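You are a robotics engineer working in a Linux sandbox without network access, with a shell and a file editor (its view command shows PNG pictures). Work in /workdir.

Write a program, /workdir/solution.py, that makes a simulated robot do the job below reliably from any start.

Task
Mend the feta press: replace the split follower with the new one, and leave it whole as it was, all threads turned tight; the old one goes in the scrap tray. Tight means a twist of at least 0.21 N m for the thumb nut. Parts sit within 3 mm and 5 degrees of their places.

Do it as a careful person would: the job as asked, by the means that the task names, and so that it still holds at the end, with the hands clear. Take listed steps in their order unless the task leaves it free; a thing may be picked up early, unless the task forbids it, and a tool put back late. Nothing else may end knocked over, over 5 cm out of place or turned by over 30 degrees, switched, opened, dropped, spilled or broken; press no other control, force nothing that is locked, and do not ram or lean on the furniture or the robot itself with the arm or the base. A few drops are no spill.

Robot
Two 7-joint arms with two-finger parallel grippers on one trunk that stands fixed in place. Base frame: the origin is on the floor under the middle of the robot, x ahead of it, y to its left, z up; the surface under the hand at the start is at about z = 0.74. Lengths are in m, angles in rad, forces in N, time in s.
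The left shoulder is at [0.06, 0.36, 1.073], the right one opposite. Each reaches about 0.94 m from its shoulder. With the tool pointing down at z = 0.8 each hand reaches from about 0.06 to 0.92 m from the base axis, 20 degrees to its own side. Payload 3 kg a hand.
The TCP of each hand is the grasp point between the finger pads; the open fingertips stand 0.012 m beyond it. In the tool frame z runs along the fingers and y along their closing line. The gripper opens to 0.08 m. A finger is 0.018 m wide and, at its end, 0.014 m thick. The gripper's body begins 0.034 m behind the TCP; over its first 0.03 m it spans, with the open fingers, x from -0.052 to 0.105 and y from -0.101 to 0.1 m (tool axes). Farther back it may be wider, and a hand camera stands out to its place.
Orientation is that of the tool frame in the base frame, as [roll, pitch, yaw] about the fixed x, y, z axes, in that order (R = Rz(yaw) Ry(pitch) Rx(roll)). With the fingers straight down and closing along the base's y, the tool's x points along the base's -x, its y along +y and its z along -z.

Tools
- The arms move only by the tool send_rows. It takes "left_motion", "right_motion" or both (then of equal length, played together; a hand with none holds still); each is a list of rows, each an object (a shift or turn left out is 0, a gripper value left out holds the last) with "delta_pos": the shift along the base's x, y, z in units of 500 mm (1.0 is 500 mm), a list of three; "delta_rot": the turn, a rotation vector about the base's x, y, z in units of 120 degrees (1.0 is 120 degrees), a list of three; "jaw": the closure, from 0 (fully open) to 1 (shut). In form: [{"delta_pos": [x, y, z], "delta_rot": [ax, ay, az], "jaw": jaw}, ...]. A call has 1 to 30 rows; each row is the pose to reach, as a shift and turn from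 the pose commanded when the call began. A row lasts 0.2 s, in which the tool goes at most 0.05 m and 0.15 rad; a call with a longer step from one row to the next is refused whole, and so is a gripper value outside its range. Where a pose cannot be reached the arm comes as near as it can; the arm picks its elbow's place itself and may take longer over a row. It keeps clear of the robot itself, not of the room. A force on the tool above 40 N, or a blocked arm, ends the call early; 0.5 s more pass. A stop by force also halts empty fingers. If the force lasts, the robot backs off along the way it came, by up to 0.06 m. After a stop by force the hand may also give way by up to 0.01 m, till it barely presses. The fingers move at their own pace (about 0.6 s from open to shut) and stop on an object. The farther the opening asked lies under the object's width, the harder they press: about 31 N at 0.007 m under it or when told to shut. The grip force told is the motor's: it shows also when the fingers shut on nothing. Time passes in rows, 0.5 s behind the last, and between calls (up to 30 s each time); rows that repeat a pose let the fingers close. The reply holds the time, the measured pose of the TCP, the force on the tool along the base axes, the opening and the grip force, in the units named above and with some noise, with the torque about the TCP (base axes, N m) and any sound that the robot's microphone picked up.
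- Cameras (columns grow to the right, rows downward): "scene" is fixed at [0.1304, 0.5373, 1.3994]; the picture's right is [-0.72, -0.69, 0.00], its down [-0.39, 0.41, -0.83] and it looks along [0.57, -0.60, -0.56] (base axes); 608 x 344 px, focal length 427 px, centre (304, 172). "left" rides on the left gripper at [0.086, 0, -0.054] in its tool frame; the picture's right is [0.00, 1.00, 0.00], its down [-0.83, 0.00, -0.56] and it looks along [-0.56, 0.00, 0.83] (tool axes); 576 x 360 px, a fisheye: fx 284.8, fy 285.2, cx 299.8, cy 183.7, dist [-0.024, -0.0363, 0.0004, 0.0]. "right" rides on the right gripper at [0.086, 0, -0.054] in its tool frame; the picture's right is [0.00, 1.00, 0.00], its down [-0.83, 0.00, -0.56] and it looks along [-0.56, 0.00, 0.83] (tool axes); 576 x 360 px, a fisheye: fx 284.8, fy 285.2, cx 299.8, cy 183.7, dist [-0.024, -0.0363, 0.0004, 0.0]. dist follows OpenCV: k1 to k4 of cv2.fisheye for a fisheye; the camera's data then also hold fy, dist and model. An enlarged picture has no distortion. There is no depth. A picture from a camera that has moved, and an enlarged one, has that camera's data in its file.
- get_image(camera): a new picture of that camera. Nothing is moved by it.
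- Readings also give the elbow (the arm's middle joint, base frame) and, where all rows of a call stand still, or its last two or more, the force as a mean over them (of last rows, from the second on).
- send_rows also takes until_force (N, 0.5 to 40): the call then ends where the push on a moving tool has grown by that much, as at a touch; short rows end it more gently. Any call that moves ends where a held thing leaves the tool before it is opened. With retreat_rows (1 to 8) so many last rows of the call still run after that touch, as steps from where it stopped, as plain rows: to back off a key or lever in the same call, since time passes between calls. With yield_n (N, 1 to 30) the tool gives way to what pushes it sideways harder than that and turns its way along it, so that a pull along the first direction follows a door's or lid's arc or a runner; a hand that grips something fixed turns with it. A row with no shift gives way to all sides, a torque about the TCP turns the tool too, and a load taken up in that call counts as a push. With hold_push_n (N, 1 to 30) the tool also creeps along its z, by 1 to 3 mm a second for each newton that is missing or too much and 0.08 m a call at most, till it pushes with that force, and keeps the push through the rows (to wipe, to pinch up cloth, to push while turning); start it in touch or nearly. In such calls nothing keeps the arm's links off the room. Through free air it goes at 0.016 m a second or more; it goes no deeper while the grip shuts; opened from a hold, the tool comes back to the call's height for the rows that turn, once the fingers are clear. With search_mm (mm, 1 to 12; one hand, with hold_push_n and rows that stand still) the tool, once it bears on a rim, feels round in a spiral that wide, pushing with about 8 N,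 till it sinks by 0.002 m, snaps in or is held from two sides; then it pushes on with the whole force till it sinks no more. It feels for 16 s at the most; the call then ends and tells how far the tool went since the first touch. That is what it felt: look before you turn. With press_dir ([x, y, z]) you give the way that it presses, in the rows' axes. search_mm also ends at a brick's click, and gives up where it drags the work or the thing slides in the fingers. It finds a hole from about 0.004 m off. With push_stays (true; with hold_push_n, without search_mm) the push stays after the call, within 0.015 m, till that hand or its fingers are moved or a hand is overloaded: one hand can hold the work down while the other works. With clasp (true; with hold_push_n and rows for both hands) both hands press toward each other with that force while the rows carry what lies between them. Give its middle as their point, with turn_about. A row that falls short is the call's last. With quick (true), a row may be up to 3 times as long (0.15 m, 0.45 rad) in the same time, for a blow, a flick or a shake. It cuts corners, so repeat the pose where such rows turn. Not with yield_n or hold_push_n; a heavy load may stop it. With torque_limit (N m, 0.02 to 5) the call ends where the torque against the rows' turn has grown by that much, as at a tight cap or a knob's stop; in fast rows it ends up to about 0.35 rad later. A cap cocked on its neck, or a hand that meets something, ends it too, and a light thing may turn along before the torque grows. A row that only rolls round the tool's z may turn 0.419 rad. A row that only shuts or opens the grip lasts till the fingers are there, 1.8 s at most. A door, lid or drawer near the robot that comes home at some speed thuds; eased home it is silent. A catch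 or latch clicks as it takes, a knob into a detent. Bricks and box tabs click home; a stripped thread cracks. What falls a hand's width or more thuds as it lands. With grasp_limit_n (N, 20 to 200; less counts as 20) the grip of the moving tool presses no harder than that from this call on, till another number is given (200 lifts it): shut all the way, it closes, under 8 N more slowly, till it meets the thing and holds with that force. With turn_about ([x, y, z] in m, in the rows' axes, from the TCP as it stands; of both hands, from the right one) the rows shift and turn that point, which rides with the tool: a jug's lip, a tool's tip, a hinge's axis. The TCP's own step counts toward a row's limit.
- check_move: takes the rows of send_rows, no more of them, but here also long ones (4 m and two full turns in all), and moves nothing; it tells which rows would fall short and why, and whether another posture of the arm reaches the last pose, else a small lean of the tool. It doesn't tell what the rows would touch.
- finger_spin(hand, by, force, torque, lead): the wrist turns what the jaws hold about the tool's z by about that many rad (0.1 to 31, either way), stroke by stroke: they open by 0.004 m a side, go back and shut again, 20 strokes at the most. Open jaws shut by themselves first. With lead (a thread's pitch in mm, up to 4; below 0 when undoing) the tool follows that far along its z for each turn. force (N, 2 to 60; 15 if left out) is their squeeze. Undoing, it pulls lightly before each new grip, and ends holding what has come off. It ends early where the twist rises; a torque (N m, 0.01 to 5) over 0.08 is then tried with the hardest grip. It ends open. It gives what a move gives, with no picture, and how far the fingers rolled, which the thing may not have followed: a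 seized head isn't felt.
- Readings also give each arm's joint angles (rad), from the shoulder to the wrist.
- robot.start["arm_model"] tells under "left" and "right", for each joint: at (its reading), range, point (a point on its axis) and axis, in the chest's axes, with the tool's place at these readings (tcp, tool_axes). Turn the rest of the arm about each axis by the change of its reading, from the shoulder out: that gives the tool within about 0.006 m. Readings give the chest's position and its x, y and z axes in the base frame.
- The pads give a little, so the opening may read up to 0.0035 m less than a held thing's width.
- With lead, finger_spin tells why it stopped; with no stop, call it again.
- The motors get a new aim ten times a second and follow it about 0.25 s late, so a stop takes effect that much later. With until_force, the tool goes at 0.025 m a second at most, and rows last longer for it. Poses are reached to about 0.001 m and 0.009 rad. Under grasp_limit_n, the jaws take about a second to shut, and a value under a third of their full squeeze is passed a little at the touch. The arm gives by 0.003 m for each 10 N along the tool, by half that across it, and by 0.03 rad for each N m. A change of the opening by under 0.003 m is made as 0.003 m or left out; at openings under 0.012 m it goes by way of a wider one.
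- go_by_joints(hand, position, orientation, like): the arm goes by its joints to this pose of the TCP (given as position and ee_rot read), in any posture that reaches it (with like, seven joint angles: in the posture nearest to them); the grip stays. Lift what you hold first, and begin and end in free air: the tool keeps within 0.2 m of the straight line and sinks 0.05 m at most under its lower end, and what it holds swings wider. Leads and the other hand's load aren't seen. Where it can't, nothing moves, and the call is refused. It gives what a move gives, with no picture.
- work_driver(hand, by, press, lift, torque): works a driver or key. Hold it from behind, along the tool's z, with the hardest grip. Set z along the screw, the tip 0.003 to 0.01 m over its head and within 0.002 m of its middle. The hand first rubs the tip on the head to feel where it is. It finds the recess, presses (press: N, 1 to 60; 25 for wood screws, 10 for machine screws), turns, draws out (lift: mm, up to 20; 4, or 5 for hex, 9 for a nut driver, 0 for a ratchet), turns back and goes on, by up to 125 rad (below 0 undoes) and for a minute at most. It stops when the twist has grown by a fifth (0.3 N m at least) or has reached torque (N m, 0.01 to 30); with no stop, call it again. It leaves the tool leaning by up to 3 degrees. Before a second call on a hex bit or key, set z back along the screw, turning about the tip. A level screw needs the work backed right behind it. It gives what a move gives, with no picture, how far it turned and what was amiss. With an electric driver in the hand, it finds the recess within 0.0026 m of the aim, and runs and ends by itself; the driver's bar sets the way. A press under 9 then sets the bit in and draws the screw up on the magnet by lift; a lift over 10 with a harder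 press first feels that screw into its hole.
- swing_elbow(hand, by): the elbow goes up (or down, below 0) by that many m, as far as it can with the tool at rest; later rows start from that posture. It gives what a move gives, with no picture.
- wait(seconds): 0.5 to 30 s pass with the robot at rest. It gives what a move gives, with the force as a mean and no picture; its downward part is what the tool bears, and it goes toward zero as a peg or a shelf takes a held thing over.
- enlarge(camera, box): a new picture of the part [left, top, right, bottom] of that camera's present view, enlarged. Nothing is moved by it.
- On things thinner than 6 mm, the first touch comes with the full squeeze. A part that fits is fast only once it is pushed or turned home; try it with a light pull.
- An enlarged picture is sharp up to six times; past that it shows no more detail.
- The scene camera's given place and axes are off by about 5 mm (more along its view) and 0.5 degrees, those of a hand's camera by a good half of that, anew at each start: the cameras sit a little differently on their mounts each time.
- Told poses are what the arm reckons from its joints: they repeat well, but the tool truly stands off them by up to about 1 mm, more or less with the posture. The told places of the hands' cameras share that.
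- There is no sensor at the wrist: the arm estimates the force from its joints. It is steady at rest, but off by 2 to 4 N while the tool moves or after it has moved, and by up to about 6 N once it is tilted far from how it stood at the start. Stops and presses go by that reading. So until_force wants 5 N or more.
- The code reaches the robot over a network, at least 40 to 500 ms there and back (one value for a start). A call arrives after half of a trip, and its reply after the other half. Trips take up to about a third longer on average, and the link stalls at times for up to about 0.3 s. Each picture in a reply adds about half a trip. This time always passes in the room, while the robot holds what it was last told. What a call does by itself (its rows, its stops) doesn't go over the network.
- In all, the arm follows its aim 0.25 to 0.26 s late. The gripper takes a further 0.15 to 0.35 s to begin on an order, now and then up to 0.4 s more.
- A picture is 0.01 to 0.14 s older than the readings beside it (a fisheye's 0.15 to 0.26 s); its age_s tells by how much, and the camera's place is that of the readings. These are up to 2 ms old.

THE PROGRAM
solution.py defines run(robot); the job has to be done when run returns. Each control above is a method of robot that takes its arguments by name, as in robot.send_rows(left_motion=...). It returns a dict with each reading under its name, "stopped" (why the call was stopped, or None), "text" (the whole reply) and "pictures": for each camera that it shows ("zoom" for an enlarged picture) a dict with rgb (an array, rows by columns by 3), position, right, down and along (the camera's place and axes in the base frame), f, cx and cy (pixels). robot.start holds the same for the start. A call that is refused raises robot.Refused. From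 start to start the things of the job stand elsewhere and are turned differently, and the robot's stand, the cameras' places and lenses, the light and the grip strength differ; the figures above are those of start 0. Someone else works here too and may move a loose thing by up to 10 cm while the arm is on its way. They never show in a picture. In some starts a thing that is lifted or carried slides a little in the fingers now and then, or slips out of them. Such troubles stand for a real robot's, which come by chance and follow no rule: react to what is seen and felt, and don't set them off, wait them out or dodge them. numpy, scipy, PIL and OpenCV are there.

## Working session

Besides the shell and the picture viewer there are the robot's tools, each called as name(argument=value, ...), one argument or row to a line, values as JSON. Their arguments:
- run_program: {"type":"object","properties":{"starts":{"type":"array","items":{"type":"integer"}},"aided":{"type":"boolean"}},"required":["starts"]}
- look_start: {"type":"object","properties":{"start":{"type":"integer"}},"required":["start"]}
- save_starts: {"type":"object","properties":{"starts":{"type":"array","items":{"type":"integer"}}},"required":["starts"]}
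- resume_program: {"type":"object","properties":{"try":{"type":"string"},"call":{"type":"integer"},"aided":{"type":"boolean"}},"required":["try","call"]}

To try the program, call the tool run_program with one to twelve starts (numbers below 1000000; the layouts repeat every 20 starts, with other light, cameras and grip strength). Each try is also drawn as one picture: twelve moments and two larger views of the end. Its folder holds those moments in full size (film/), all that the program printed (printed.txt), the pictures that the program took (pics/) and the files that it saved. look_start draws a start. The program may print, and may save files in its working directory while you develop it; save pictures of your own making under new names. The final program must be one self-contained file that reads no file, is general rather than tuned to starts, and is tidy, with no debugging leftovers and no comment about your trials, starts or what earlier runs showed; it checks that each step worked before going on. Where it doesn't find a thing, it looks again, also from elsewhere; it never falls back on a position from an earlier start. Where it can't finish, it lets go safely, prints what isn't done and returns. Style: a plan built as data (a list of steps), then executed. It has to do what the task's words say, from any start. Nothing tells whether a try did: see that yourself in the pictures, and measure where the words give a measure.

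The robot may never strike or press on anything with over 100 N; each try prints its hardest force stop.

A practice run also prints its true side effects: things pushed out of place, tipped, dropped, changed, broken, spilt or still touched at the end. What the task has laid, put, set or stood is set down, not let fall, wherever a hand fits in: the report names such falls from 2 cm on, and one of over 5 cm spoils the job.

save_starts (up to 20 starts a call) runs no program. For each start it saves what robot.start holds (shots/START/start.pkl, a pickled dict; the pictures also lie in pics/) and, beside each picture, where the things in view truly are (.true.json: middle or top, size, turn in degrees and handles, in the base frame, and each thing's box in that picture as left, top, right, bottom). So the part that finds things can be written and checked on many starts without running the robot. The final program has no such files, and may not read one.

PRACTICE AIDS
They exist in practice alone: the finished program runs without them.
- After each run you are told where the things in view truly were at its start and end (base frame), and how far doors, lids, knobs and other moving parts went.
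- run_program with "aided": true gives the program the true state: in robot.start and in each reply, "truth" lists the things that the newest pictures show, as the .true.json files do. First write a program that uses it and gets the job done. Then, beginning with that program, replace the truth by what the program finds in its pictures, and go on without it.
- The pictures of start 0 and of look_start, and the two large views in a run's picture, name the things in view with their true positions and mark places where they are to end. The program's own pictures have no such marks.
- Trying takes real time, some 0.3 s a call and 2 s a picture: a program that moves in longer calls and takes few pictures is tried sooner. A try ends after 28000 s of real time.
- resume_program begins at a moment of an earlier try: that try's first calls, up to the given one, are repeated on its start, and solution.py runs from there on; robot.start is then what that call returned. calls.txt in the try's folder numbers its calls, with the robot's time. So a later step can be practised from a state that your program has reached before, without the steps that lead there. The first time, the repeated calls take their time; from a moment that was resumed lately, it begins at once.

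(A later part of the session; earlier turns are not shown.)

run_program(
  starts=[110,111,112,113,114,115,116,117,118,119,120,121],
  aided=true,
)

```text
start 110: the program ran to its end; ended at 2153 s after 1189 calls; force stops 0; side effects: none; picture: runs/017_start110/film.png
truly, at the start (base frame, m): press base middle [0.604, -0.075, 0.828], turned -87.0 degrees; cheese hoop middle [0.604, -0.075, 0.799], turned -87.0 degrees; new follower middle [0.615, -0.262, 0.794], turned 102.0 degrees; crossbar middle [0.604, -0.075, 0.867], turned -87.0 degrees; nylon spacer middle [0.6, 0.0, 0.885], turned -87.0 degrees; nylon spacer middle [0.608, -0.15, 0.885], turned -87.0 degrees; thumb nut middle [0.6, 0.0, 0.903], turned -87.0 degrees; thumb nut middle [0.608, -0.15, 0.903], turned -87.0 degrees; split follower middle [0.604, -0.075, 0.814], turned -87.0 degrees; feta scrap top [0.629, 0.18, 0.753], turned -91.0 degrees; scrap tray middle [0.629, 0.18, 0.761], turned -91.0 degrees; press leaflet middle [0.836, -0.116, 0.873], turned -90.0 degrees; red t-shirt middle [0.668, -0.566, 0.772], its own corners (two of the hem, then the upper outer ends) [[0.589, -0.57, 0.741], [0.661, -0.562, 0.741], [0.717, -0.664, 0.741], [0.613, -0.489, 0.741]], the middle of its top edge [0.752, -0.588, 0.745], 20% lying open; press board middle [0.585, -0.075, 0.744], turned -91.0 degrees
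truly, at the end (base frame, m): press base middle [0.593, -0.076, 0.828], turned -84.0 degrees; cheese hoop middle [0.593, -0.077, 0.799], turned -84.0 degrees; new follower middle [0.593, -0.077, 0.814], turned 92.0 degrees; crossbar middle [0.592, -0.077, 0.867], turned -84.0 degrees; nylon spacer middle [0.584, -0.002, 0.884], turned -93.0 degrees; nylon spacer middle [0.599, -0.151, 0.885], turned -115.0 degrees; thumb nut middle [0.585, -0.001, 0.902], turned 87.0 degrees; thumb nut middle [0.6, -0.151, 0.903], turned -146.0 degrees; split follower middle [0.631, 0.177, 0.798], turned -136.0 degrees; feta scrap top [0.629, 0.179, 0.753], turned -91.0 degrees; red t-shirt middle [0.668, -0.566, 0.772], its own corners (two of the hem, then the upper outer ends) [[0.589, -0.57, 0.741], [0.661, -0.562, 0.741], [0.717, -0.664, 0.741], [0.613, -0.489, 0.741]], the middle of its top edge [0.752, -0.588, 0.745], 20% lying open
DROP right nut [584.0, -164.0, 958.0]
Trouble: the right nut has slipped from the right hand
Trouble: the right nut has slipped from the right hand
Trouble: the right nut is not yet seen to stand upright
Trouble: the right nut is not yet seen to stand upright
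DROP right spacer [604.0, -150.0, 926.0]
Trouble: the right spacer has slipped from the right hand
Trouble: the fingers did not get round the crossbar
Trouble: the fingers did not get round the crossbar
DROP split follower [596.0, -76.0, 942.0]
Trouble: the split follower has slipped from the left hand
Trouble: the new follower is not seen in the hoop
nudge [-1.4, -0.4] [-0.8, -0.7]
nudge [-1.3, -0.8] [-0.7, -0.8]
DROP crossbar [405.0, -71.0, 951.0]
Trouble: the crossbar has slipped from the right hand
Trouble: the crossbar has slipped from the right hand
Trouble: the crossbar does not sit in its place
Trouble: the right hand was stopped: the hand fell short of its aim
Trouble: the left nut has slipped from the right hand
wring 0.09
wring -0.00
wring 0.32
wring 0.36
wring 0.46
wring 0.48
wring 0.48
The press has its new follower and is tight again; the split one is in the scrap tray.

start 111: the program ran to its end; ended at 1273 s after 849 calls; force stops 0; side effects: none; picture: runs/017_start111/film.png
truly, at the start (base frame, m): press base middle [0.603, -0.047, 0.828], turned -103.0 degrees; cheese hoop middle [0.603, -0.047, 0.799], turned -103.0 degrees; new follower middle [0.567, -0.235, 0.794], turned -79.0 degrees; crossbar middle [0.603, -0.047, 0.867], turned -103.0 degrees; nylon spacer middle [0.619, 0.026, 0.885], turned -103.0 degrees; nylon spacer middle [0.586, -0.12, 0.885], turned -103.0 degrees; thumb nut middle [0.619, 0.026, 0.903], turned -103.0 degrees; thumb nut middle [0.586, -0.12, 0.903], turned -103.0 degrees; split follower middle [0.603, -0.047, 0.814], turned -103.0 degrees; feta scrap top [0.621, 0.198, 0.753], turned -90.0 degrees; scrap tray middle [0.621, 0.198, 0.761], turned -90.0 degrees; press board middle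 [0.583, -0.058, 0.744], turned -90.0 degrees; press leaflet middle [0.838, -0.206, 0.873], turned -91.0 degrees
truly, at the end (base frame, m): press base middle [0.598, -0.044, 0.828], turned -103.0 degrees; cheese hoop middle [0.598, -0.043, 0.799], turned -103.0 degrees; new follower middle [0.598, -0.043, 0.814], turned -66.0 degrees; crossbar middle [0.598, -0.043, 0.867], turned -103.0 degrees; nylon spacer middle [0.615, 0.03, 0.884], turned -68.0 degrees; nylon spacer middle [0.58, -0.116, 0.885], turned -106.0 degrees; thumb nut middle [0.615, 0.029, 0.902], turned -88.0 degrees; thumb nut middle [0.581, -0.117, 0.903], turned 119.0 degrees; split follower middle [0.62, 0.198, 0.798], turned -138.0 degrees; feta scrap top [0.621, 0.198, 0.753], turned -90.0 degrees; red t-shirt middle [0.668, -0.615, 0.772], its own corners (two of the hem, then the upper outer ends) [[0.589, -0.62, 0.741], [0.661, -0.611, 0.741], [0.718, -0.714, 0.741], [0.613, -0.539, 0.741]], the middle of its top edge [0.752, -0.638, 0.745], 20% lying open; scrap tray middle [0.621, 0.198, 0.761], turned -90.0 degrees
nudge [-2.5, 0.7] [-1.3, 0.5]
nudge [-0.1, 1.6] [-0.7, 0.1]
wring 0.06
wring -0.05
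wring 0.55
wring 0.62
wring 0.49
wring 0.52
The press has its new follower and is tight again; the split one is in the scrap tray.

start 112: the program ran to its end; ended at 1334 s after 921 calls; force stops 0; side effects: none; picture: runs/017_start112/film.png
truly, at the start (base frame, m): press base middle [0.604, 0.161, 0.828], turned -83.0 degrees; cheese hoop middle [0.604, 0.161, 0.799], turned -83.0 degrees; new follower middle [0.659, -0.058, 0.794], turned -10.0 degrees; crossbar middle [0.604, 0.161, 0.867], turned -83.0 degrees; nylon spacer middle [0.595, 0.236, 0.885], turned -83.0 degrees; nylon spacer middle [0.613, 0.087, 0.885], turned -83.0 degrees; thumb nut middle [0.595, 0.236, 0.903], turned -83.0 degrees; thumb nut middle [0.613, 0.087, 0.903], turned -83.0 degrees; split follower middle [0.604, 0.161, 0.814], turned -83.0 degrees; feta scrap top [0.591, 0.347, 0.753], turned -85.0 degrees; scrap tray middle [0.591, 0.347, 0.761], turned -85.0 degrees; press leaflet middle [0.847, 0.002, 0.873], turned -90.0 degrees; press board middle [0.571, 0.09, 0.744], turned -85.0 degrees
truly, at the end (base frame, m): press base middle [0.599, 0.159, 0.828], turned -85.0 degrees; cheese hoop middle [0.6, 0.16, 0.799], turned -85.0 degrees; new follower middle [0.601, 0.16, 0.814], turned -53.0 degrees; crossbar middle [0.599, 0.159, 0.867], turned -85.0 degrees; nylon spacer middle [0.592, 0.234, 0.885], turned 32.0 degrees; nylon spacer middle [0.606, 0.085, 0.885], turned -144.0 degrees; thumb nut middle [0.593, 0.234, 0.902], turned -57.0 degrees; thumb nut middle [0.606, 0.085, 0.903], turned -110.0 degrees; split follower middle [0.593, 0.347, 0.798], turned -172.0 degrees; feta scrap top [0.591, 0.347, 0.753], turned -85.0 degrees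; scrap tray middle [0.591, 0.347, 0.761], turned -85.0 degrees; red t-shirt middle [0.668, -0.465, 0.772], its own corners (two of the hem, then the upper outer ends) [[0.589, -0.47, 0.741], [0.661, -0.461, 0.741], [0.718, -0.564, 0.741], [0.613, -0.389, 0.741]], the middle of its top edge [0.752, -0.488, 0.745], 20% lying open
DROP right spacer [580.0, 71.0, 959.0]
Trouble: the right spacer has slipped from the left hand
Trouble: the left hand was stopped: the hand fell short of its aim
Trouble: the right spacer is not yet seen to stand upright
DROP split follower [605.0, 162.0, 943.0]
Trouble: the split follower has slipped from the left hand
nudge [-0.3, 2.3] [-1.0, 1.5]
wring 0.05
wring 0.04
wring 0.24
wring 0.34
wring 0.52
wring 0.38
wring 0.50
The press has its new follower and is tight again; the split one is in the scrap tray.

start 113: the program ran to its end; ended at 1530 s after 725 calls; force stops 0; side effects: none; picture: runs/017_start113/film.png
truly, at the start (base frame, m): press base middle [0.575, 0.132, 0.828], turned -89.0 degrees; cheese hoop middle [0.575, 0.132, 0.799], turned -89.0 degrees; new follower middle [0.595, -0.115, 0.794], turned 36.0 degrees; crossbar middle [0.575, 0.132, 0.867], turned -89.0 degrees; nylon spacer middle [0.573, 0.207, 0.885], turned -89.0 degrees; nylon spacer middle [0.577, 0.057, 0.885], turned -89.0 degrees; thumb nut middle [0.573, 0.207, 0.903], turned -89.0 degrees; thumb nut middle [0.577, 0.057, 0.903], turned -89.0 degrees; split follower middle [0.575, 0.132, 0.814], turned -89.0 degrees; feta scrap top [0.635, 0.356, 0.753], turned -90.0 degrees; scrap tray middle [0.635, 0.356, 0.761], turned -90.0 degrees; press board middle [0.594, 0.101, 0.744], turned -90.0 degrees; press leaflet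 middle [0.856, 0.051, 0.873], turned -88.0 degrees
truly, at the end (base frame, m): press base middle [0.575, 0.132, 0.828], turned -89.0 degrees; cheese hoop middle [0.577, 0.132, 0.799], turned -86.0 degrees; new follower middle [0.596, -0.115, 0.794], turned 36.0 degrees; crossbar middle [0.446, 0.132, 0.752], turned -90.0 degrees; nylon spacer middle [0.421, 0.299, 0.75], turned -148.0 degrees; nylon spacer middle [0.409, -0.023, 0.75], turned -88.0 degrees; thumb nut middle [0.417, 0.378, 0.748], turned 68.0 degrees; thumb nut middle [0.401, -0.102, 0.748], turned -58.0 degrees; split follower middle [0.575, 0.131, 0.814], turned -89.0 degrees; feta scrap top [0.635, 0.356, 0.753], turned -90.0 degrees; red t-shirt middle [0.668, -0.466, 0.772], its own corners (two of the hem, then the upper outer ends) [[0.589, -0.47, 0.741], [0.661, -0.462, 0.741], [0.717, -0.564, 0.741], [0.613, -0.389, 0.741]], the middle of its top edge [0.752, -0.488, 0.745], 20% lying open; scrap tray middle [0.635, 0.356, 0.761], turned -90.0 degrees
DROP left spacer [571.0, 209.0, 958.0]
Trouble: the left spacer has slipped from the left hand
Trouble: the left hand was stopped: the hand fell short of its aim
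Trouble: the left hand was stopped: the hand fell short of its aim
DROP crossbar [571.0, 132.0, 960.0]
Trouble: the crossbar has slipped from the left hand
Trouble: the fingers did not get round the crossbar
Trouble: the fingers did not get round the crossbar
Trouble: the fingers did not get round the crossbar
Trouble: the fingers did not get round the crossbar
Trouble: the fingers did not get round the crossbar
Trouble: the fingers did not get round the crossbar
Trouble: the fingers did not get round the crossbar
Trouble: the fingers did not get round the crossbar
Not done: take off the crossbar; put the split follower in the scrap tray; put the new follower in the hoop; centre the follower and the hoop on the base; put the crossbar back; put the left spacer back; put the right spacer back; screw on the right thumb nut; screw on the left thumb nut; tighten the left thumb nut; tighten the right thumb nut; take the hands away.

start 114: the program ran to its end; ended at 1345 s after 570 calls; force stops 0; side effects: none; picture: runs/017_start114/film.png
truly, at the start (base frame, m): press base middle [0.61, 0.01, 0.828], turned -99.0 degrees; cheese hoop middle [0.61, 0.01, 0.799], turned -99.0 degrees; new follower middle [0.545, -0.248, 0.794], turned 81.0 degrees; crossbar middle [0.61, 0.01, 0.867], turned -99.0 degrees; nylon spacer middle [0.621, 0.084, 0.885], turned -99.0 degrees; nylon spacer middle [0.599, -0.064, 0.885], turned -99.0 degrees; thumb nut middle [0.621, 0.084, 0.903], turned -99.0 degrees; thumb nut middle [0.599, -0.064, 0.903], turned -99.0 degrees; split follower middle [0.61, 0.01, 0.814], turned -99.0 degrees; feta scrap top [0.629, 0.208, 0.753], turned -88.0 degrees; scrap tray middle [0.629, 0.208, 0.761], turned -88.0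 degrees; press board middle [0.595, -0.047, 0.744], turned -88.0 degrees
truly, at the end (base frame, m): press base middle [0.604, 0.008, 0.828], turned -102.0 degrees; cheese hoop middle [0.604, 0.008, 0.799], turned -102.0 degrees; new follower middle [0.545, -0.248, 0.794], turned 81.0 degrees; crossbar middle [0.604, 0.009, 0.868], turned -102.0 degrees; nylon spacer middle [0.62, 0.082, 0.882], turned -94.0 degrees; nylon spacer middle [0.412, -0.149, 0.75], turned -84.0 degrees; thumb nut middle [0.409, 0.253, 0.748], turned 23.0 degrees; thumb nut middle [0.405, -0.229, 0.748], turned -21.0 degrees; split follower middle [0.604, 0.008, 0.814], turned -102.0 degrees; feta scrap top [0.629, 0.208, 0.753], turned -88.0 degrees; red t-shirt middle [0.668, -0.515, 0.772], its own corners (two of the hem, then the upper outer ends) [[0.589, -0.52, 0.741], [0.661, -0.511, 0.741], [0.718, -0.614, 0.741], [0.613, -0.439, 0.741]], the middle of its top edge [0.752, -0.538, 0.745], 20% lying open; scrap tray middle [0.629, 0.208, 0.761], turned -88.0 degrees
DROP left nut [606.0, 96.0, 957.0]
Trouble: the left nut has slipped from the left hand
DROP right spacer [560.0, -77.0, 959.0]
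Trouble: the right spacer has slipped from the right hand
DROP left spacer [620.0, 80.0, 934.0]
Trouble: the left spacer has slipped from the left hand
Trouble: the left spacer was not found
Trouble: the left spacer was not found
Trouble: given up
Trouble: given up
Trouble: given up
Trouble: given up
Trouble: given up
Trouble: given up
Not done: take off the left spacer; take off the crossbar; put the split follower in the scrap tray; put the new follower in the hoop; centre the follower and the hoop on the base; put the crossbar back; put the left spacer back; put the right spacer back; screw on the right thumb nut; screw on the left thumb nut; tighten the left thumb nut; tighten the right thumb nut; take the hands away.

start 115: the program ran to its end; ended at 1816 s after 1053 calls; force stops 0; side effects: none; picture: runs/017_start115/film.png
truly, at the start (base frame, m): press base middle [0.579, -0.124, 0.828], turned -104.0 degrees; cheese hoop middle [0.579, -0.124, 0.799], turned -104.0 degrees; new follower middle [0.59, -0.341, 0.794], turned -154.0 degrees; crossbar middle [0.579, -0.124, 0.867], turned -104.0 degrees; nylon spacer middle [0.597, -0.052, 0.885], turned -104.0 degrees; nylon spacer middle [0.561, -0.197, 0.885], turned -104.0 degrees; thumb nut middle [0.597, -0.052, 0.903], turned -104.0 degrees; thumb nut middle [0.561, -0.197, 0.903], turned -104.0 degrees; split follower middle [0.579, -0.124, 0.814], turned -104.0 degrees; feta scrap top [0.615, 0.108, 0.753], turned -88.0 degrees; press board middle [0.584, -0.148, 0.744], turned -88.0 degrees; scrap tray middle [0.615, 0.108, 0.761], turned -88.0 degrees
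truly, at the end (base frame, m): press base middle [0.572, -0.119, 0.828], turned -100.0 degrees; cheese hoop middle [0.572, -0.118, 0.799], turned -100.0 degrees; new follower middle [0.571, -0.119, 0.814], turned -119.0 degrees; crossbar middle [0.571, -0.118, 0.867], turned -100.0 degrees; nylon spacer middle [0.584, -0.044, 0.885], turned 19.0 degrees; nylon spacer middle [0.559, -0.191, 0.885], turned -174.0 degrees; thumb nut middle [0.585, -0.045, 0.903], turned -128.0 degrees; thumb nut middle [0.559, -0.192, 0.903], turned 50.0 degrees; split follower middle [0.614, 0.108, 0.798], turned -135.0 degrees; feta scrap top [0.615, 0.108, 0.753], turned -88.0 degrees; red t-shirt middle [0.668, -0.615, 0.772], its own corners (two of the hem, then the upper outer ends) [[0.589, -0.62, 0.741], [0.661, -0.611, 0.741], [0.718, -0.714, 0.741], [0.613, -0.539, 0.741]], the middle of its top edge [0.752, -0.638, 0.745], 20% lying open
DROP right nut [548.0, -202.0, 957.0]
Trouble: the right nut has slipped from the right hand
Trouble: the right nut is not yet seen to stand upright
DROP left spacer [578.0, -44.0, 959.0]
Trouble: the left spacer has slipped from the right hand
Trouble: the left hand was stopped: the hand fell short of its aim
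Trouble: the left spacer is not yet seen to stand upright
DROP crossbar [544.0, -118.0, 961.0]
Trouble: the crossbar has slipped from the right hand
wring 0.02
wring -0.04
wring -0.01
wring 0.33
wring 0.47
wring 0.47
wring 0.43
The press has its new follower and is tight again; the split one is in the scrap tray.

start 116: the program ran to its end; ended at 1920 s after 1299 calls; force stops 0; side effects: feta nut was dropped, not set down; feta nut was dropped, not set down; picture: runs/017_start116/film.png
truly, at the start (base frame, m): press base middle [0.605, -0.05, 0.828], turned -105.0 degrees; cheese hoop middle [0.605, -0.05, 0.799], turned -105.0 degrees; new follower middle [0.582, -0.31, 0.794], turned -162.0 degrees; crossbar middle [0.605, -0.05, 0.867], turned -105.0 degrees; nylon spacer middle [0.624, 0.023, 0.885], turned -105.0 degrees; nylon spacer middle [0.586, -0.122, 0.885], turned -105.0 degrees; thumb nut middle [0.624, 0.023, 0.903], turned -105.0 degrees; thumb nut middle [0.586, -0.122, 0.903], turned -105.0 degrees; split follower middle [0.605, -0.05, 0.814], turned -105.0 degrees; feta scrap top [0.622, 0.195, 0.753], turned -88.0 degrees; scrap tray middle [0.622, 0.195, 0.761], turned -88.0 degrees; press board middle [0.589, -0.061, 0.744], turned -88.0 degrees
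truly, at the end (base frame, m): press base middle [0.598, -0.052, 0.828], turned -109.0 degrees; cheese hoop middle [0.598, -0.051, 0.799], turned -109.0 degrees; new follower middle [0.598, -0.051, 0.814], turned -129.0 degrees; crossbar middle [0.598, -0.051, 0.867], turned -109.0 degrees; nylon spacer middle [0.622, 0.019, 0.884], turned 66.0 degrees; nylon spacer middle [0.574, -0.123, 0.885], turned -137.0 degrees; thumb nut middle [0.622, 0.019, 0.902], turned -49.0 degrees; thumb nut middle [0.575, -0.123, 0.903], turned 79.0 degrees; split follower middle [0.62, 0.196, 0.798], turned -135.0 degrees; feta scrap top [0.622, 0.195, 0.753], turned -88.0 degrees; red t-shirt middle [0.668, -0.566, 0.772], its own corners (two of the hem, then the upper outer ends) [[0.589, -0.57, 0.741], [0.661, -0.562, 0.741], [0.717, -0.664, 0.741], [0.613, -0.489, 0.741]], the middle of its top edge [0.752, -0.588, 0.745], 20% lying open; scrap tray middle [0.622, 0.195, 0.761], turned -88.0 degrees
DROP left nut [605.0, 38.0, 957.0]
Trouble: the left nut has slipped from the left hand
DROP right nut [577.0, -123.0, 956.0]
Trouble: the right nut has slipped from the right hand
DROP left spacer [614.0, 25.0, 959.0]
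Trouble: the left spacer has slipped from the left hand
Trouble: the left spacer is not yet seen to stand upright
DROP split follower [600.0, -49.0, 960.0]
Trouble: the split follower has slipped from the left hand
nudge [-2.1, 1.0] [-1.5, 1.7]
DROP right spacer [493.0, -166.0, 959.0]
Trouble: the right spacer has slipped from the right hand
DROP right nut [499.0, -198.0, 957.0]
Trouble: the right nut has slipped from the right hand
DROP left nut [438.0, 154.0, 957.0]
Trouble: the left nut has slipped from the left hand
Trouble: the left nut is not yet seen to stand upright
Trouble: the left nut is not yet seen to stand upright
wring 0.01
wring -0.08
wring 0.05
wring 0.17
wring 0.36
wring 0.44
wring 0.47
wring 0.21
wring 0.47
The press has its new follower and is tight again; the split one is in the scrap tray.

start 117: the program ran to its end; ended at 1075 s after 781 calls; force stops 0; side effects: none; picture: runs/017_start117/film.png
truly, at the start (base frame, m): press base middle [0.612, 0.076, 0.828], turned -104.0 degrees; cheese hoop middle [0.612, 0.076, 0.799], turned -104.0 degrees; new follower middle [0.554, -0.118, 0.794], turned -146.0 degrees; crossbar middle [0.612, 0.076, 0.867], turned -104.0 degrees; nylon spacer middle [0.63, 0.149, 0.885], turned -104.0 degrees; nylon spacer middle [0.593, 0.004, 0.885], turned -104.0 degrees; thumb nut middle [0.63, 0.149, 0.903], turned -104.0 degrees; thumb nut middle [0.593, 0.004, 0.903], turned -104.0 degrees; split follower middle [0.612, 0.076, 0.814], turned -104.0 degrees; feta scrap top [0.629, 0.296, 0.753], turned -89.0 degrees; scrap tray middle [0.629, 0.296, 0.761], turned -89.0 degrees; press board middle [0.594, 0.041, 0.744], turned -89.0 degrees
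truly, at the end (base frame, m): press base middle [0.611, 0.08, 0.828], turned -104.0 degrees; cheese hoop middle [0.611, 0.08, 0.799], turned -104.0 degrees; new follower middle [0.611, 0.08, 0.814], turned -116.0 degrees; crossbar middle [0.611, 0.079, 0.867], turned -104.0 degrees; nylon spacer middle [0.629, 0.152, 0.885], turned -85.0 degrees; nylon spacer middle [0.594, 0.007, 0.885], turned -103.0 degrees; thumb nut middle [0.629, 0.153, 0.903], turned 37.0 degrees; thumb nut middle [0.593, 0.007, 0.903], turned -47.0 degrees; split follower middle [0.628, 0.296, 0.798], turned -139.0 degrees; feta scrap top [0.629, 0.296, 0.753], turned -89.0 degrees; red t-shirt middle [0.668, -0.465, 0.772], its own corners (two of the hem, then the upper outer ends) [[0.589, -0.47, 0.741], [0.661, -0.461, 0.741], [0.718, -0.564, 0.741], [0.613, -0.389, 0.741]], the middle of its top edge [0.752, -0.488, 0.745], 20% lying open; scrap tray middle [0.629, 0.296, 0.761], turned -89.0 degrees
Trouble: the right nut has slipped from the left hand
wring 0.17
wring 0.06
wring 0.32
wring 0.51
wring 0.37
wring 0.49
The press has its new follower and is tight again; the split one is in the scrap tray.

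start 118: the program ran to its end; ended at 1900 s after 1078 calls; force stops 0; side effects: none; picture: runs/017_start118/film.png
truly, at the start (base frame, m): press base middle [0.63, 0.034, 0.828], turned -114.0 degrees; cheese hoop middle [0.63, 0.034, 0.799], turned -114.0 degrees; new follower middle [0.65, -0.252, 0.794], turned -14.0 degrees; crossbar middle [0.63, 0.034, 0.867], turned -114.0 degrees; nylon spacer middle [0.66, 0.103, 0.885], turned -114.0 degrees; nylon spacer middle [0.6, -0.034, 0.885], turned -114.0 degrees; thumb nut middle [0.66, 0.103, 0.903], turned -114.0 degrees; thumb nut middle [0.6, -0.034, 0.903], turned -114.0 degrees; split follower middle [0.63, 0.034, 0.814], turned -114.0 degrees; feta scrap top [0.681, 0.246, 0.753], turned -91.0 degrees; scrap tray middle [0.681, 0.246, 0.761], turned -91.0 degrees; press board middle [0.638, -0.008, 0.744], turned -91.0 degrees
truly, at the end (base frame, m): press base middle [0.629, 0.03, 0.828], turned -115.0 degrees; cheese hoop middle [0.629, 0.029, 0.799], turned -115.0 degrees; new follower middle [0.629, 0.03, 0.814], turned 14.0 degrees; crossbar middle [0.629, 0.031, 0.867], turned -115.0 degrees; nylon spacer middle [0.66, 0.098, 0.885], turned -35.0 degrees; nylon spacer middle [0.597, -0.037, 0.885], turned -123.0 degrees; thumb nut middle [0.661, 0.098, 0.903], turned 125.0 degrees; thumb nut middle [0.597, -0.038, 0.903], turned 126.0 degrees; split follower middle [0.682, 0.245, 0.798], turned -137.0 degrees; feta scrap top [0.681, 0.246, 0.753], turned -91.0 degrees; red t-shirt middle [0.718, -0.515, 0.772], its own corners (two of the hem, then the upper outer ends) [[0.639, -0.52, 0.741], [0.711, -0.511, 0.741], [0.768, -0.614, 0.741], [0.663, -0.439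, 0.741]], the middle of its top edge [0.802, -0.538, 0.745], 20% lying open; scrap tray middle [0.681, 0.246, 0.761], turned -91.0 degrees
DROP left nut [651.0, 113.0, 957.0]
Trouble: the left nut has slipped from the left hand
Trouble: the right nut has slipped from the right hand
DROP left spacer [620.0, 120.0, 959.0]
Trouble: the left spacer has slipped from the left hand
DROP crossbar [629.0, 30.0, 960.0]
Trouble: the crossbar has slipped from the left hand
DROP new follower [701.0, -216.0, 1021.0]
Trouble: the new follower has slipped from the right hand
DROP right spacer [522.0, -79.0, 959.0]
Trouble: the right spacer has slipped from the right hand
Trouble: the right spacer has slipped from the right hand
wring 0.03
wring -0.09
wring 0.49
wring 0.55
wring 0.45
wring 0.48
The press has its new follower and is tight again; the split one is in the scrap tray.

start 119: the program ran to its end; ended at 1216 s after 671 calls; force stops 0; side effects: none; picture: runs/017_start119/film.png
truly, at the start (base frame, m): press base middle [0.665, -0.078, 0.828], turned -99.0 degrees; cheese hoop middle [0.665, -0.078, 0.799], turned -99.0 degrees; new follower middle [0.634, -0.24, 0.794], turned 179.0 degrees; crossbar middle [0.665, -0.078, 0.867], turned -99.0 degrees; nylon spacer middle [0.676, -0.004, 0.885], turned -99.0 degrees; nylon spacer middle [0.653, -0.152, 0.885], turned -99.0 degrees; thumb nut middle [0.676, -0.004, 0.903], turned -99.0 degrees; thumb nut middle [0.653, -0.152, 0.903], turned -99.0 degrees; split follower middle [0.665, -0.078, 0.814], turned -99.0 degrees; feta scrap top [0.682, 0.203, 0.753], turned -93.0 degrees; scrap tray middle [0.682, 0.203, 0.761], turned -93.0 degrees; red t-shirt middle [0.718, -0.516, 0.772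], its own corners (two of the hem, then the upper outer ends) [[0.639, -0.52, 0.741], [0.711, -0.512, 0.741], [0.767, -0.614, 0.741], [0.663, -0.439, 0.741]], the middle of its top edge [0.802, -0.538, 0.745], 20% lying open
truly, at the end (base frame, m): press base middle [0.661, -0.076, 0.828], turned -97.0 degrees; cheese hoop middle [0.663, -0.075, 0.799], turned -97.0 degrees; new follower middle [0.634, -0.24, 0.794], turned 179.0 degrees; crossbar middle [0.625, -0.073, 0.837], turned -97.0 degrees; nylon spacer middle [0.463, 0.101, 0.75], turned -68.0 degrees; nylon spacer middle [0.439, -0.219, 0.75], turned -96.0 degrees; thumb nut middle [0.464, 0.181, 0.748], turned 98.0 degrees; thumb nut middle [0.429, -0.299, 0.748], turned 113.0 degrees; split follower middle [0.664, -0.075, 0.814], turned -97.0 degrees; feta scrap top [0.682, 0.203, 0.753], turned -93.0 degrees; red t-shirt middle [0.718, -0.516, 0.772], its own corners (two of the hem, then the upper outer ends) [[0.639, -0.52, 0.741], [0.711, -0.512, 0.741], [0.767, -0.614, 0.741], [0.663, -0.439, 0.741]], the middle of its top edge [0.802, -0.538, 0.745], 20% lying open
DROP left nut [630.0, 33.0, 957.0]
Trouble: the left nut has slipped from the right hand
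DROP right nut [651.0, -150.0, 954.0]
Trouble: the right nut has slipped from the right hand
DROP crossbar [622.0, -73.0, 960.0]
Trouble: the crossbar has slipped from the right hand
Trouble: the fingers did not get round the crossbar
Trouble: the fingers did not get round the crossbar
Trouble: the fingers did not get round the crossbar
Trouble: the fingers did not get round the crossbar
Trouble: the fingers did not get round the crossbar
Trouble: the fingers did not get round the crossbar
Trouble: the fingers did not get round the crossbar
Trouble: the fingers did not get round the crossbar
Not done: take off the crossbar; put the split follower in the scrap tray; put the new follower in the hoop; centre the follower and the hoop on the base; put the crossbar back; put the left spacer back; put the right spacer back; screw on the right thumb nut; screw on the left thumb nut; tighten the left thumb nut; tighten the right thumb nut; take the hands away.

start 120: the program ran to its end; ended at 1861 s after 978 calls; force stops 0; side effects: none; picture: runs/017_start120/film.png
truly, at the start (base frame, m): press base middle [0.636, -0.04, 0.828], turned -100.0 degrees; cheese hoop middle [0.636, -0.04, 0.799], turned -100.0 degrees; new follower middle [0.684, -0.253, 0.794], turned 167.0 degrees; crossbar middle [0.636, -0.04, 0.867], turned -100.0 degrees; nylon spacer middle [0.649, 0.034, 0.885], turned -100.0 degrees; nylon spacer middle [0.624, -0.114, 0.885], turned -100.0 degrees; thumb nut middle [0.649, 0.034, 0.903], turned -100.0 degrees; thumb nut middle [0.624, -0.114, 0.903], turned -100.0 degrees; split follower middle [0.636, -0.04, 0.814], turned -100.0 degrees; feta scrap top [0.687, 0.25, 0.753], turned -90.0 degrees; scrap tray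 middle [0.687, 0.25, 0.761], turned -90.0 degrees
truly, at the end (base frame, m): press base middle [0.634, -0.039, 0.828], turned -99.0 degrees; cheese hoop middle [0.634, -0.04, 0.799], turned -99.0 degrees; new follower middle [0.634, -0.039, 0.814], turned -158.0 degrees; crossbar middle [0.635, -0.04, 0.867], turned -98.0 degrees; nylon spacer middle [0.646, 0.035, 0.885], turned -67.0 degrees; nylon spacer middle [0.624, -0.114, 0.885], turned -97.0 degrees; thumb nut middle [0.646, 0.035, 0.903], turned -19.0 degrees; thumb nut middle [0.623, -0.113, 0.903], turned -164.0 degrees; split follower middle [0.686, 0.249, 0.798], turned -42.0 degrees; feta scrap top [0.687, 0.25, 0.753], turned -90.0 degrees; red t-shirt middle [0.718, -0.566, 0.772], its own corners (two of the hem, then the upper outer ends) [[0.639, -0.57, 0.741], [0.711, -0.562, 0.741], [0.767, -0.664, 0.741], [0.663, -0.489, 0.741]], the middle of its top edge [0.802, -0.588, 0.745], 20% lying open
DROP left nut [649.0, 35.0, 941.0]
Trouble: the left nut has slipped from the left hand
DROP right nut [616.0, -122.0, 957.0]
Trouble: the right nut has slipped from the right hand
Trouble: the right nut has slipped from the right hand
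Trouble: the right nut is not yet seen to stand upright
Trouble: the right nut is not yet seen to stand upright
DROP left spacer [628.0, 44.0, 958.0]
Trouble: the left spacer has slipped from the left hand
Trouble: the left hand was stopped: the hand fell short of its aim
Trouble: the left hand was stopped: the hand fell short of its aim
Trouble: the left spacer is not yet seen to stand upright
wring 0.33
wring 0.22
wring -0.00
wring 0.46
wring 0.41
wring 0.51
The press has its new follower and is tight again; the split one is in the scrap tray.

start 121: the program ran to its end; ended at 1082 s after 825 calls; force stops 0; side effects: none; picture: runs/017_start121/film.png
truly, at the start (base frame, m): press base middle [0.55, 0.136, 0.828], turned -89.0 degrees; cheese hoop middle [0.55, 0.136, 0.799], turned -89.0 degrees; new follower middle [0.574, -0.155, 0.794], turned -120.0 degrees; crossbar middle [0.55, 0.136, 0.867], turned -89.0 degrees; nylon spacer middle [0.549, 0.211, 0.885], turned -89.0 degrees; nylon spacer middle [0.551, 0.061, 0.885], turned -89.0 degrees; thumb nut middle [0.549, 0.211, 0.903], turned -89.0 degrees; thumb nut middle [0.551, 0.061, 0.903], turned -89.0 degrees; split follower middle [0.55, 0.136, 0.814], turned -89.0 degrees; feta scrap top [0.632, 0.324, 0.753], turned -90.0 degrees; press board middle [0.59, 0.069, 0.744], turned -90.0 degrees; scrap tray middle [0.632, 0.324, 0.761], turned -90.0 degrees
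truly, at the end (base frame, m): press base middle [0.544, 0.136, 0.828], turned -88.0 degrees; cheese hoop middle [0.544, 0.136, 0.799], turned -88.0 degrees; new follower middle [0.545, 0.136, 0.814], turned -164.0 degrees; crossbar middle [0.544, 0.137, 0.867], turned -89.0 degrees; nylon spacer middle [0.543, 0.211, 0.885], turned -76.0 degrees; nylon spacer middle [0.546, 0.061, 0.885], turned 29.0 degrees; thumb nut middle [0.542, 0.211, 0.903], turned 65.0 degrees; thumb nut middle [0.546, 0.061, 0.903], turned -104.0 degrees; split follower middle [0.631, 0.324, 0.798], turned -44.0 degrees; feta scrap top [0.632, 0.324, 0.753], turned -90.0 degrees; red t-shirt middle [0.668, -0.416, 0.772], its own corners (two of the hem, then the upper outer ends) [[0.589, -0.42, 0.741], [0.661, -0.412, 0.741], [0.717, -0.514, 0.741], [0.613, -0.339, 0.741]], the middle of its top edge [0.752, -0.438, 0.745], 20% lying open; scrap tray middle [0.632, 0.324, 0.761], turned -90.0 degrees
DROP right spacer [510.0, 35.0, 959.0]
Trouble: the right spacer has slipped from the left hand
DROP crossbar [549.0, 135.0, 938.0]
Trouble: the crossbar has slipped from the left hand
DROP split follower [549.0, 135.0, 972.0]
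Trouble: the split follower has slipped from the left hand
nudge [-1.5, -1.1] [-1.3, -1.8]
wring 0.02
wring 0.17
wring 0.43
wring 0.51
wring 0.55
wring 0.61
The press has its new follower and is tight again; the split one is in the scrap tray.
```

```bash
cd /workdir; L=runs/017_start116/log.txt; grep -n 'STEP\|DROP\|TROUBLE\|HEARD' $L | cut -c1-120
```

```text
1:   0.0 STEP survey
12:   3.2 STEP calibrate right
34:  51.5 STEP calibrate left
55:  82.5 STEP take_off left nut
131: 203.4 DROP left nut [604.9, 38.0, 957.2]
132: 203.4    HEARD ['heard: thud']
134: 207.0 TROUBLE Trouble('the left nut has slipped from the left hand') 
135: 207.0 STEP recover
166: 268.7 STEP take_off left nut
167: 268.7 STEP take_off right nut
262: 419.4 DROP right nut [577.1, -122.8, 956.3]
264: 423.2 TROUBLE Trouble('the right nut has slipped from the right hand') 
265: 423.2 STEP recover
269: 430.3 STEP take_off right nut
294: 463.4 STEP take_off right spacer
315: 490.4 STEP take_off left spacer
334: 515.0 DROP left spacer [614.3, 25.3, 958.8]
336: 518.7 TROUBLE Trouble('the left spacer has slipped from the left hand') 
337: 518.7 STEP recover
381: 620.2 TROUBLE Trouble('the left spacer is not yet seen to stand upright') 
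382: 620.2 STEP recover
406: 658.4 STEP take_off left spacer
407: 658.4 STEP take_off crossbar
429: 690.2 STEP scrap split follower
443: 712.5 DROP split follower [599.6, -49.2, 959.6]
444: 712.5    HEARD ['heard: thud']
446: 716.3 TROUBLE Trouble('the split follower has slipped from the left hand') 
447: 716.3 STEP recover
529: 888.8 STEP scrap split follower
555: 923.3 STEP put_on new follower
581: 963.3 STEP centre new follower
619: 995.9 STEP put_on crossbar
645:1030.4 STEP put_on left spacer
668:1062.7 STEP put_on right spacer
682:1082.6 DROP right spacer [492.8, -166.4, 958.9]
683:1082.6    HEARD ['heard: thud']
685:1086.4 TROUBLE Trouble('the right spacer has slipped from the right hand') 
686:1086.4 STEP recover
714:1128.3 STEP put_on right spacer
736:1155.0 STEP run_down right nut 0.0
751:1175.0 DROP right nut [498.8, -198.3, 956.9]
752:1175.0    HEARD ['heard: thud']
754:1178.8 TROUBLE Trouble('the right nut has slipped from the right hand') 
755:1178.8 STEP recover
782:1229.4 STEP run_down right nut 0.0
850:1336.4 STEP run_down left nut 0.0012
864:1357.0 DROP left nut [437.8, 154.5, 957.1]
865:1357.0    HEARD ['heard: thud']
867:1360.8 TROUBLE Trouble('the left nut has slipped from the left hand') 
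868:1360.8 STEP recover
896:1420.4 TROUBLE Trouble('the left nut is not yet seen to stand upright') 
897:1420.4 STEP recover
922:1475.2 TROUBLE Trouble('the left nut is not yet seen to stand upright') 
923:1475.2 STEP recover
947:1521.1 STEP run_down left nut 0.0012
1010:1617.3 STEP tighten left nut
1234:1845.8 STEP tighten right nut
1289:1915.0 STEP withdraw
```

```bash
cd /workdir && for s in 113 119; do echo "== $s"; L=runs/017_start$s/log.txt; n=$(grep -n 'DROP crossbar' $L | tail -1 | cut -d: -f1); sed -n "$n,\$p" $L | cut -c1-190 | head -36; done
```

```text
== 113
 591.3 DROP crossbar [570.8, 132.1, 959.8]
 591.3    HEARD ['heard: thud']
 592.6   #347 l n0 o39 [570.6, 132.0, 959.8] y-1.56 e [0.3, 0.0, -0.2] F [0.0, -0.1, 1.0] Tz 0.13 w39.4 j7 -1.09 
 595.3 TROUBLE Trouble('the crossbar has slipped from the left hand') 
 595.3 STEP recover
 598.2   #351 l n2 o43 [570.6, 132.1, 959.7] y-1.56 e [0.3, 0.1, -0.3] F [0.0, 0.0, 0.9] Tz 0.12 w42.9 j7 -1.09 
 601.5   #352 l n13  [574.8, 134.1, 963.4] y0.00 e [-0.1, -0.1, 0.4] F [-0.2, -0.4, 0.8] Tz 0.1 w42.9 j7 0.44 
 601.5  GAUGE 098_l_crossbar FAIL 0.35/0.14 w0.05 [589.6, 135.1, 861.2] d [14.7, 0.9, 2.2] yaw -0.4 tilt 0.6  TRUE d[142.6, 3.1, 117.2] tilt 162
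 604.1   #354 l n4 o80 [510.0, 131.6, 1015.2] y0.00 e [-0.1, -0.3, 0.2] F [0.4, -0.1, 0.4] Tz -0.04 w79.7 j7 0.46 
 604.1  GAUGE 100_l_crossbar OK 0.90/0.59 w0.21 [445.9, 133.6, 741.3] d [0.5, 1.1, -1.4] yaw 0.7 tilt 1.4  TRUE d[-1.3, 1.5, -2.7] tilt 162
 604.1  SEEK 099_l_seek_crossbar True [445.9, 133.6, 741.3] cpu 8.9
 615.0   #357 l n4  [415.2, 133.7, 963.3] y0.00 e [-0.5, 0.2, 0.3] F [0.5, 0.0, 2.1] Tz 0.16 w79.7 j7 0.51 
 615.0  GAUGE 101_l_crossbar OK 0.90/0.71 w0.26 [449.9, 132.6, 744.2] d [4.0, -0.9, 3.0] yaw 0.6 tilt 20.6  TRUE d[0.1, 0.2, -0.3] tilt 162
 620.5   #359 l n16 o52 [443.8, 131.8, 954.9] y-1.54 e [-0.2, -0.0, -0.1] F [-2.3, -2.3, 0.4] Tz 0.18 w51.8 j7 -1.69 
 625.6   #360 l n22  [444.1, 131.8, 848.0] y-1.54 e [0.1, -0.0, 0.0] F [-1.0, -0.7, 2.4] Tz 0.39 w51.8 j7 -2.13 
 628.3   #361 l n10  [444.4, 132.0, 804.6] y-1.54 e [0.4, 0.2, 0.4] F [-0.7, -0.7, 1.9] Tz 0.34 w51.8 j7 -2.31 
 628.3  GAUGE 102_l_crossbar OK 0.85/0.67 w0.14 [449.4, 132.5, 744.8] d [-0.5, -0.1, 0.6] yaw 0.5 tilt 18.1  TRUE d[-0.1, 0.4, 0.4] tilt 162
 630.0   #363 l n9  [444.3, 131.0, 802.7] y-1.55 e [0.0, 0.0, 0.0] F [-0.8, -0.2, 1.5] Tz 0.2 w51.8 j7 -2.34 STOP stopped in row 3 (left hand): the force on the tool changed by as much as wa
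 631.1   #364 l n2  [444.1, 131.8, 832.6] y-1.55 e [-0.2, 0.8, -0.1] F [-1.0, 0.2, 2.0] Tz 0.06 w51.8 j7 -2.21 
 633.7   #365 l n5  [443.7, 132.4, 955.3] y-1.55 e [-0.6, 1.4, 0.3] F [0.0, -0.5, 1.2] Tz 0.13 w51.8 j7 -1.70 
 636.2   #366 l n8 o52 [443.7, 133.3, 954.8] y-1.56 e [-0.4, 1.0, -0.2] F [-0.9, 1.6, 1.2] Tz 0.09 w51.8 j7 -0.64 
 641.3   #367 l n22  [443.5, 132.6, 848.0] y-1.56 e [-0.6, 0.3, -0.1] F [0.0, 0.3, 2.6] Tz 0.36 w51.8 j7 -0.50 
 644.0   #368 l n10  [443.7, 132.7, 805.2] y-1.56 e [-0.4, 0.4, 0.9] F [-1.2, 0.3, 3.3] Tz 0.22 w51.8 j7 -0.43 
 644.0  GAUGE 103_l_crossbar OK 0.84/0.71 w0.27 [449.2, 132.8, 743.7] d [-0.1, 0.3, -1.1] yaw 0.5 tilt 16.4  TRUE d[-0.1, 0.7, -0.6] tilt 162
 645.7   #370 l n9  [444.2, 132.8, 804.1] y-1.55 e [0.0, 0.0, 0.0] F [-2.3, 0.7, 5.4] Tz 0.02 w51.8 j7 -0.42 STOP stopped in row 3 (left hand): the force on the tool changed by as much as wa
 646.8   #371 l n2  [444.2, 133.4, 834.0] y-1.55 e [0.0, 0.6, -0.1] F [0.2, 0.9, 1.3] Tz 0.04 w51.8 j7 -0.48 
 649.7   #372 l n5 o52 [444.3, 132.8, 954.4] y-1.56 e [-0.1, 0.1, -0.6] F [-1.5, -0.2, 0.9] Tz 0.04 w51.8 j7 -0.65 
 654.8   #373 l n22  [444.1, 133.5, 847.2] y-1.56 e [-0.3, 0.8, -0.9] F [-0.4, 0.2, 2.4] Tz 0.27 w51.8 j7 -0.51 
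 657.5   #374 l n10  [444.3, 133.3, 806.8] y-1.57 e [0.0, 0.0, 0.0] F [-0.7, 0.4, 2.9] Tz 0.2 w51.8 j7 -0.45 STOP stopped in row 10 (left hand): the force on the tool changed by as much as w
 658.6   #375 l n2  [444.0, 134.1, 836.9] y-1.57 e [-0.3, 0.8, 0.1] F [-1.1, 0.0, 1.0] Tz -0.04 w51.8 j7 -0.49 
 661.2   #376 l n4  [444.2, 134.2, 955.0] y-1.57 e [-0.1, 0.9, -0.0] F [-2.5, 0.7, 2.2] Tz -0.02 w51.8 j7 -0.65 
 663.7   #377 l n8 o52 [444.2, 133.5, 955.5] y-1.56 e [-0.2, 0.8, 0.5] F [-1.1, 0.0, 2.1] Tz 0.09 w51.8 j7 -1.71 
 668.8   #378 l n22  [444.6, 133.0, 848.5] y-1.56 e [0.2, 0.3, 0.5] F [-1.4, -1.6, 3.0] Tz 0.33 w51.8 j7 -2.11 
 671.5   #379 l n10  [444.6, 133.2, 804.4] y-1.56 e [0.2, 0.5, 0.2] F [0.5, -1.6, 2.3] Tz 0.3 w51.8 j7 -2.30 
 671.5  GAUGE 104_l_crossbar OK 0.87/0.65 w0.13 [449.0, 132.7, 744.6] d [-0.2, -0.0, 1.0] yaw 0.4 tilt 15.8  TRUE d[-0.2, 0.7, 0.3] tilt 163
 673.1   #381 l n9  [444.5, 133.1, 803.5] y-1.56 e [0.0, 0.0, 0.0] F [-0.8, -0.2, 0.7] Tz 0.15 w51.8 j7 -2.30 STOP stopped in row 2 (left hand): the force on the tool changed by as much as w
== 119
 515.9 DROP crossbar [621.8, -72.9, 960.2]
 515.9    HEARD ['heard: thud']
 517.1   #340 r n0 o40 [621.9, -73.1, 960.2] y1.46 e [0.1, 0.3, 0.2] F [0.1, -0.6, 0.5] Tz -0.19 w39.6 j7 -1.31 
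 519.4 TROUBLE Trouble('the crossbar has slipped from the right hand') 
 519.4 STEP recover
 522.0   #344 r n2 o43 [621.8, -73.1, 960.2] y1.46 e [-0.0, 0.3, 0.2] F [0.2, -0.6, 0.5] Tz -0.18 w43.2 j7 -1.31 
 525.0   #345 r n12  [663.5, -76.5, 962.9] y0.00 e [0.1, 0.0, -0.1] F [-0.2, 0.6, 0.5] Tz 0.01 w43.2 j7 0.02 
 525.0  GAUGE 086_r_crossbar FAIL 0.26/0.12 w0.06 [651.8, -67.1, 859.5] d [-11.6, 9.4, 0.5] yaw -4.5 tilt 0.1  TRUE d[30.8, 6.9, 30.5] tilt 0
 527.6   #347 r n4 o80 [562.4, -73.2, 1014.6] y0.00 e [0.6, -0.3, -0.4] F [-0.1, 0.1, 0.5] Tz -0.14 w80.1 j7 0.13 
 527.6  GAUGE 088_r_crossbar OK 0.92/0.75 w0.18 [620.8, -74.7, 827.2] d [0.3, 0.7, 0.2] yaw -7.4 tilt 0.1  TRUE d[-0.2, -0.7, -1.8] tilt 0
 527.6  SEEK 087_r_seek_crossbar True [620.8, -74.7, 827.2] cpu 8.7
 537.8   #350 r n3  [590.9, -74.9, 963.1] y0.00 e [0.1, -0.2, 0.1] F [-1.4, 0.4, -0.1] Tz -0.02 w80.1 j7 0.06 
 537.8  GAUGE 089_r_crossbar OK 0.92/0.74 w0.18 [620.9, -74.7, 827.3] d [0.1, 0.0, 0.2] yaw -7.5 tilt 0.0  TRUE d[-0.1, -0.7, -1.7] tilt 0
 544.9   #352 r n20 o52 [620.7, -75.4, 954.7] y1.44 e [-0.2, -0.7, -0.3] F [2.4, -3.0, -1.1] Tz -0.41 w51.9 j7 -1.05 
 548.7   #353 r n16  [621.3, -74.6, 888.4] y1.43 e [0.0, 0.0, 0.0] F [2.7, -2.7, -0.4] Tz -0.54 w51.9 j7 -0.99 STOP stopped in row 16 (right hand): the force on the tool changed by as much a
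 549.7   #354 r n2  [621.5, -74.9, 918.4] y1.43 e [0.2, -0.3, 0.0] F [3.2, -2.1, -1.9] Tz -0.5 w51.9 j7 -1.02 
 551.9   #355 r n2  [621.7, -75.5, 954.9] y1.43 e [0.4, -0.9, -0.1] F [3.5, -2.5, -1.2] Tz -0.43 w51.9 j7 -1.05 
 554.5   #356 r n9 o52 [620.7, -75.2, 954.3] y1.44 e [-0.2, -0.5, -0.7] F [-0.6, -0.9, 0.4] Tz -0.15 w51.9 j7 -1.26 
 558.3   #357 r n16  [621.0, -75.0, 883.2] y1.44 e [0.1, -0.3, -0.1] F [0.1, -0.3, 1.2] Tz -0.11 w51.9 j7 -1.32 
 558.3  GAUGE 090_r_crossbar OK 0.94/0.75 w0.13 [620.7, -73.9, 828.1] d [-0.2, 0.8, 0.7] yaw -7.4 tilt 0.6  TRUE d[-0.3, 0.2, -0.9] tilt 0
 560.2   #359 r n9  [621.1, -74.8, 870.9] y1.44 e [0.0, 0.0, 0.0] F [0.6, -1.7, 1.9] Tz -0.13 w51.9 j7 -1.33 STOP stopped in row 5 (right hand): the force on the tool changed by as much as w
 561.2   #360 r n2  [621.1, -74.9, 900.6] y1.44 e [0.0, -0.1, -0.3] F [-0.8, -0.7, -0.9] Tz -0.2 w51.9 j7 -1.31 
 563.8   #361 r n3  [620.7, -75.0, 954.7] y1.44 e [-0.4, -0.2, -0.3] F [-0.2, -0.3, 0.1] Tz -0.13 w51.9 j7 -1.27 
 566.4   #362 r n9 o52 [620.3, -73.2, 954.7] y1.44 e [-0.4, 0.5, -0.3] F [2.3, -1.6, -0.8] Tz -0.34 w51.9 j7 -1.06 
 570.3   #363 r n16  [620.9, -73.6, 888.6] y1.43 e [0.0, 0.0, 0.0] F [2.8, -3.1, 0.1] Tz -0.37 w51.9 j7 -0.99 STOP stopped in row 16 (right hand): the force on the tool changed by as much as
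 571.2   #364 r n2  [621.3, -73.6, 919.0] y1.43 e [0.4, 0.0, 0.4] F [2.7, -1.4, -0.9] Tz -0.33 w51.9 j7 -1.02 
 573.1   #365 r n2  [621.2, -73.5, 955.7] y1.43 e [0.3, 0.1, 0.7] F [3.5, -3.0, -1.1] Tz -0.6 w51.9 j7 -1.06 
 574.7   #366 r n4 o52 [620.8, -73.4, 955.2] y1.44 e [0.1, 0.3, 0.2] F [1.8, -1.6, -0.5] Tz -0.23 w51.9 j7 -1.03 
 578.5   #367 r n16  [621.2, -73.3, 884.5] y1.44 e [0.5, 0.4, 0.4] F [2.6, -1.6, 0.2] Tz -0.27 w51.9 j7 -1.00 
 578.5  GAUGE 091_r_crossbar OK 0.94/0.70 w0.23 [620.9, -74.6, 828.8] d [0.2, -0.8, 0.8] yaw -7.4 tilt 0.1  TRUE d[-0.1, -0.7, -0.2] tilt 0
 580.2   #369 r n9  [621.2, -74.3, 873.7] y1.45 e [0.0, 0.0, 0.0] F [2.6, -1.0, 0.4] Tz -0.3 w51.9 j7 -1.00 STOP stopped in row 5 (right hand): the force on the tool changed by as much as wa
 581.2   #370 r n2  [621.0, -74.3, 903.6] y1.45 e [-0.2, 0.0, -0.1] F [2.9, -1.9, -1.0] Tz -0.4 w51.9 j7 -1.02 
 583.4   #371 r n3  [621.2, -74.4, 955.0] y1.45 e [0.0, -0.1, -0.0] F [2.2, -2.1, -1.4] Tz -0.39 w51.9 j7 -1.05 
 585.5   #372 r n7 o52 [621.5, -74.7, 954.6] y1.44 e [0.6, -0.0, -0.4] F [-0.2, -0.4, 0.3] Tz 0.02 w51.9 j7 -1.29 
 589.3   #373 r n16  [620.9, -74.6, 884.6] y1.44 e [0.0, 0.1, -0.2] F [-0.8, 1.4, 1.6] Tz -0.1 w51.9 j7 -1.34 
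 589.3  GAUGE 092_r_crossbar OK 0.94/0.75 w0.13 [620.8, -73.8, 828.2] d [-0.1, 0.8, -0.7] yaw -7.5 tilt 0.5  TRUE d[-0.2, 0.2, -0.8] tilt 0
```

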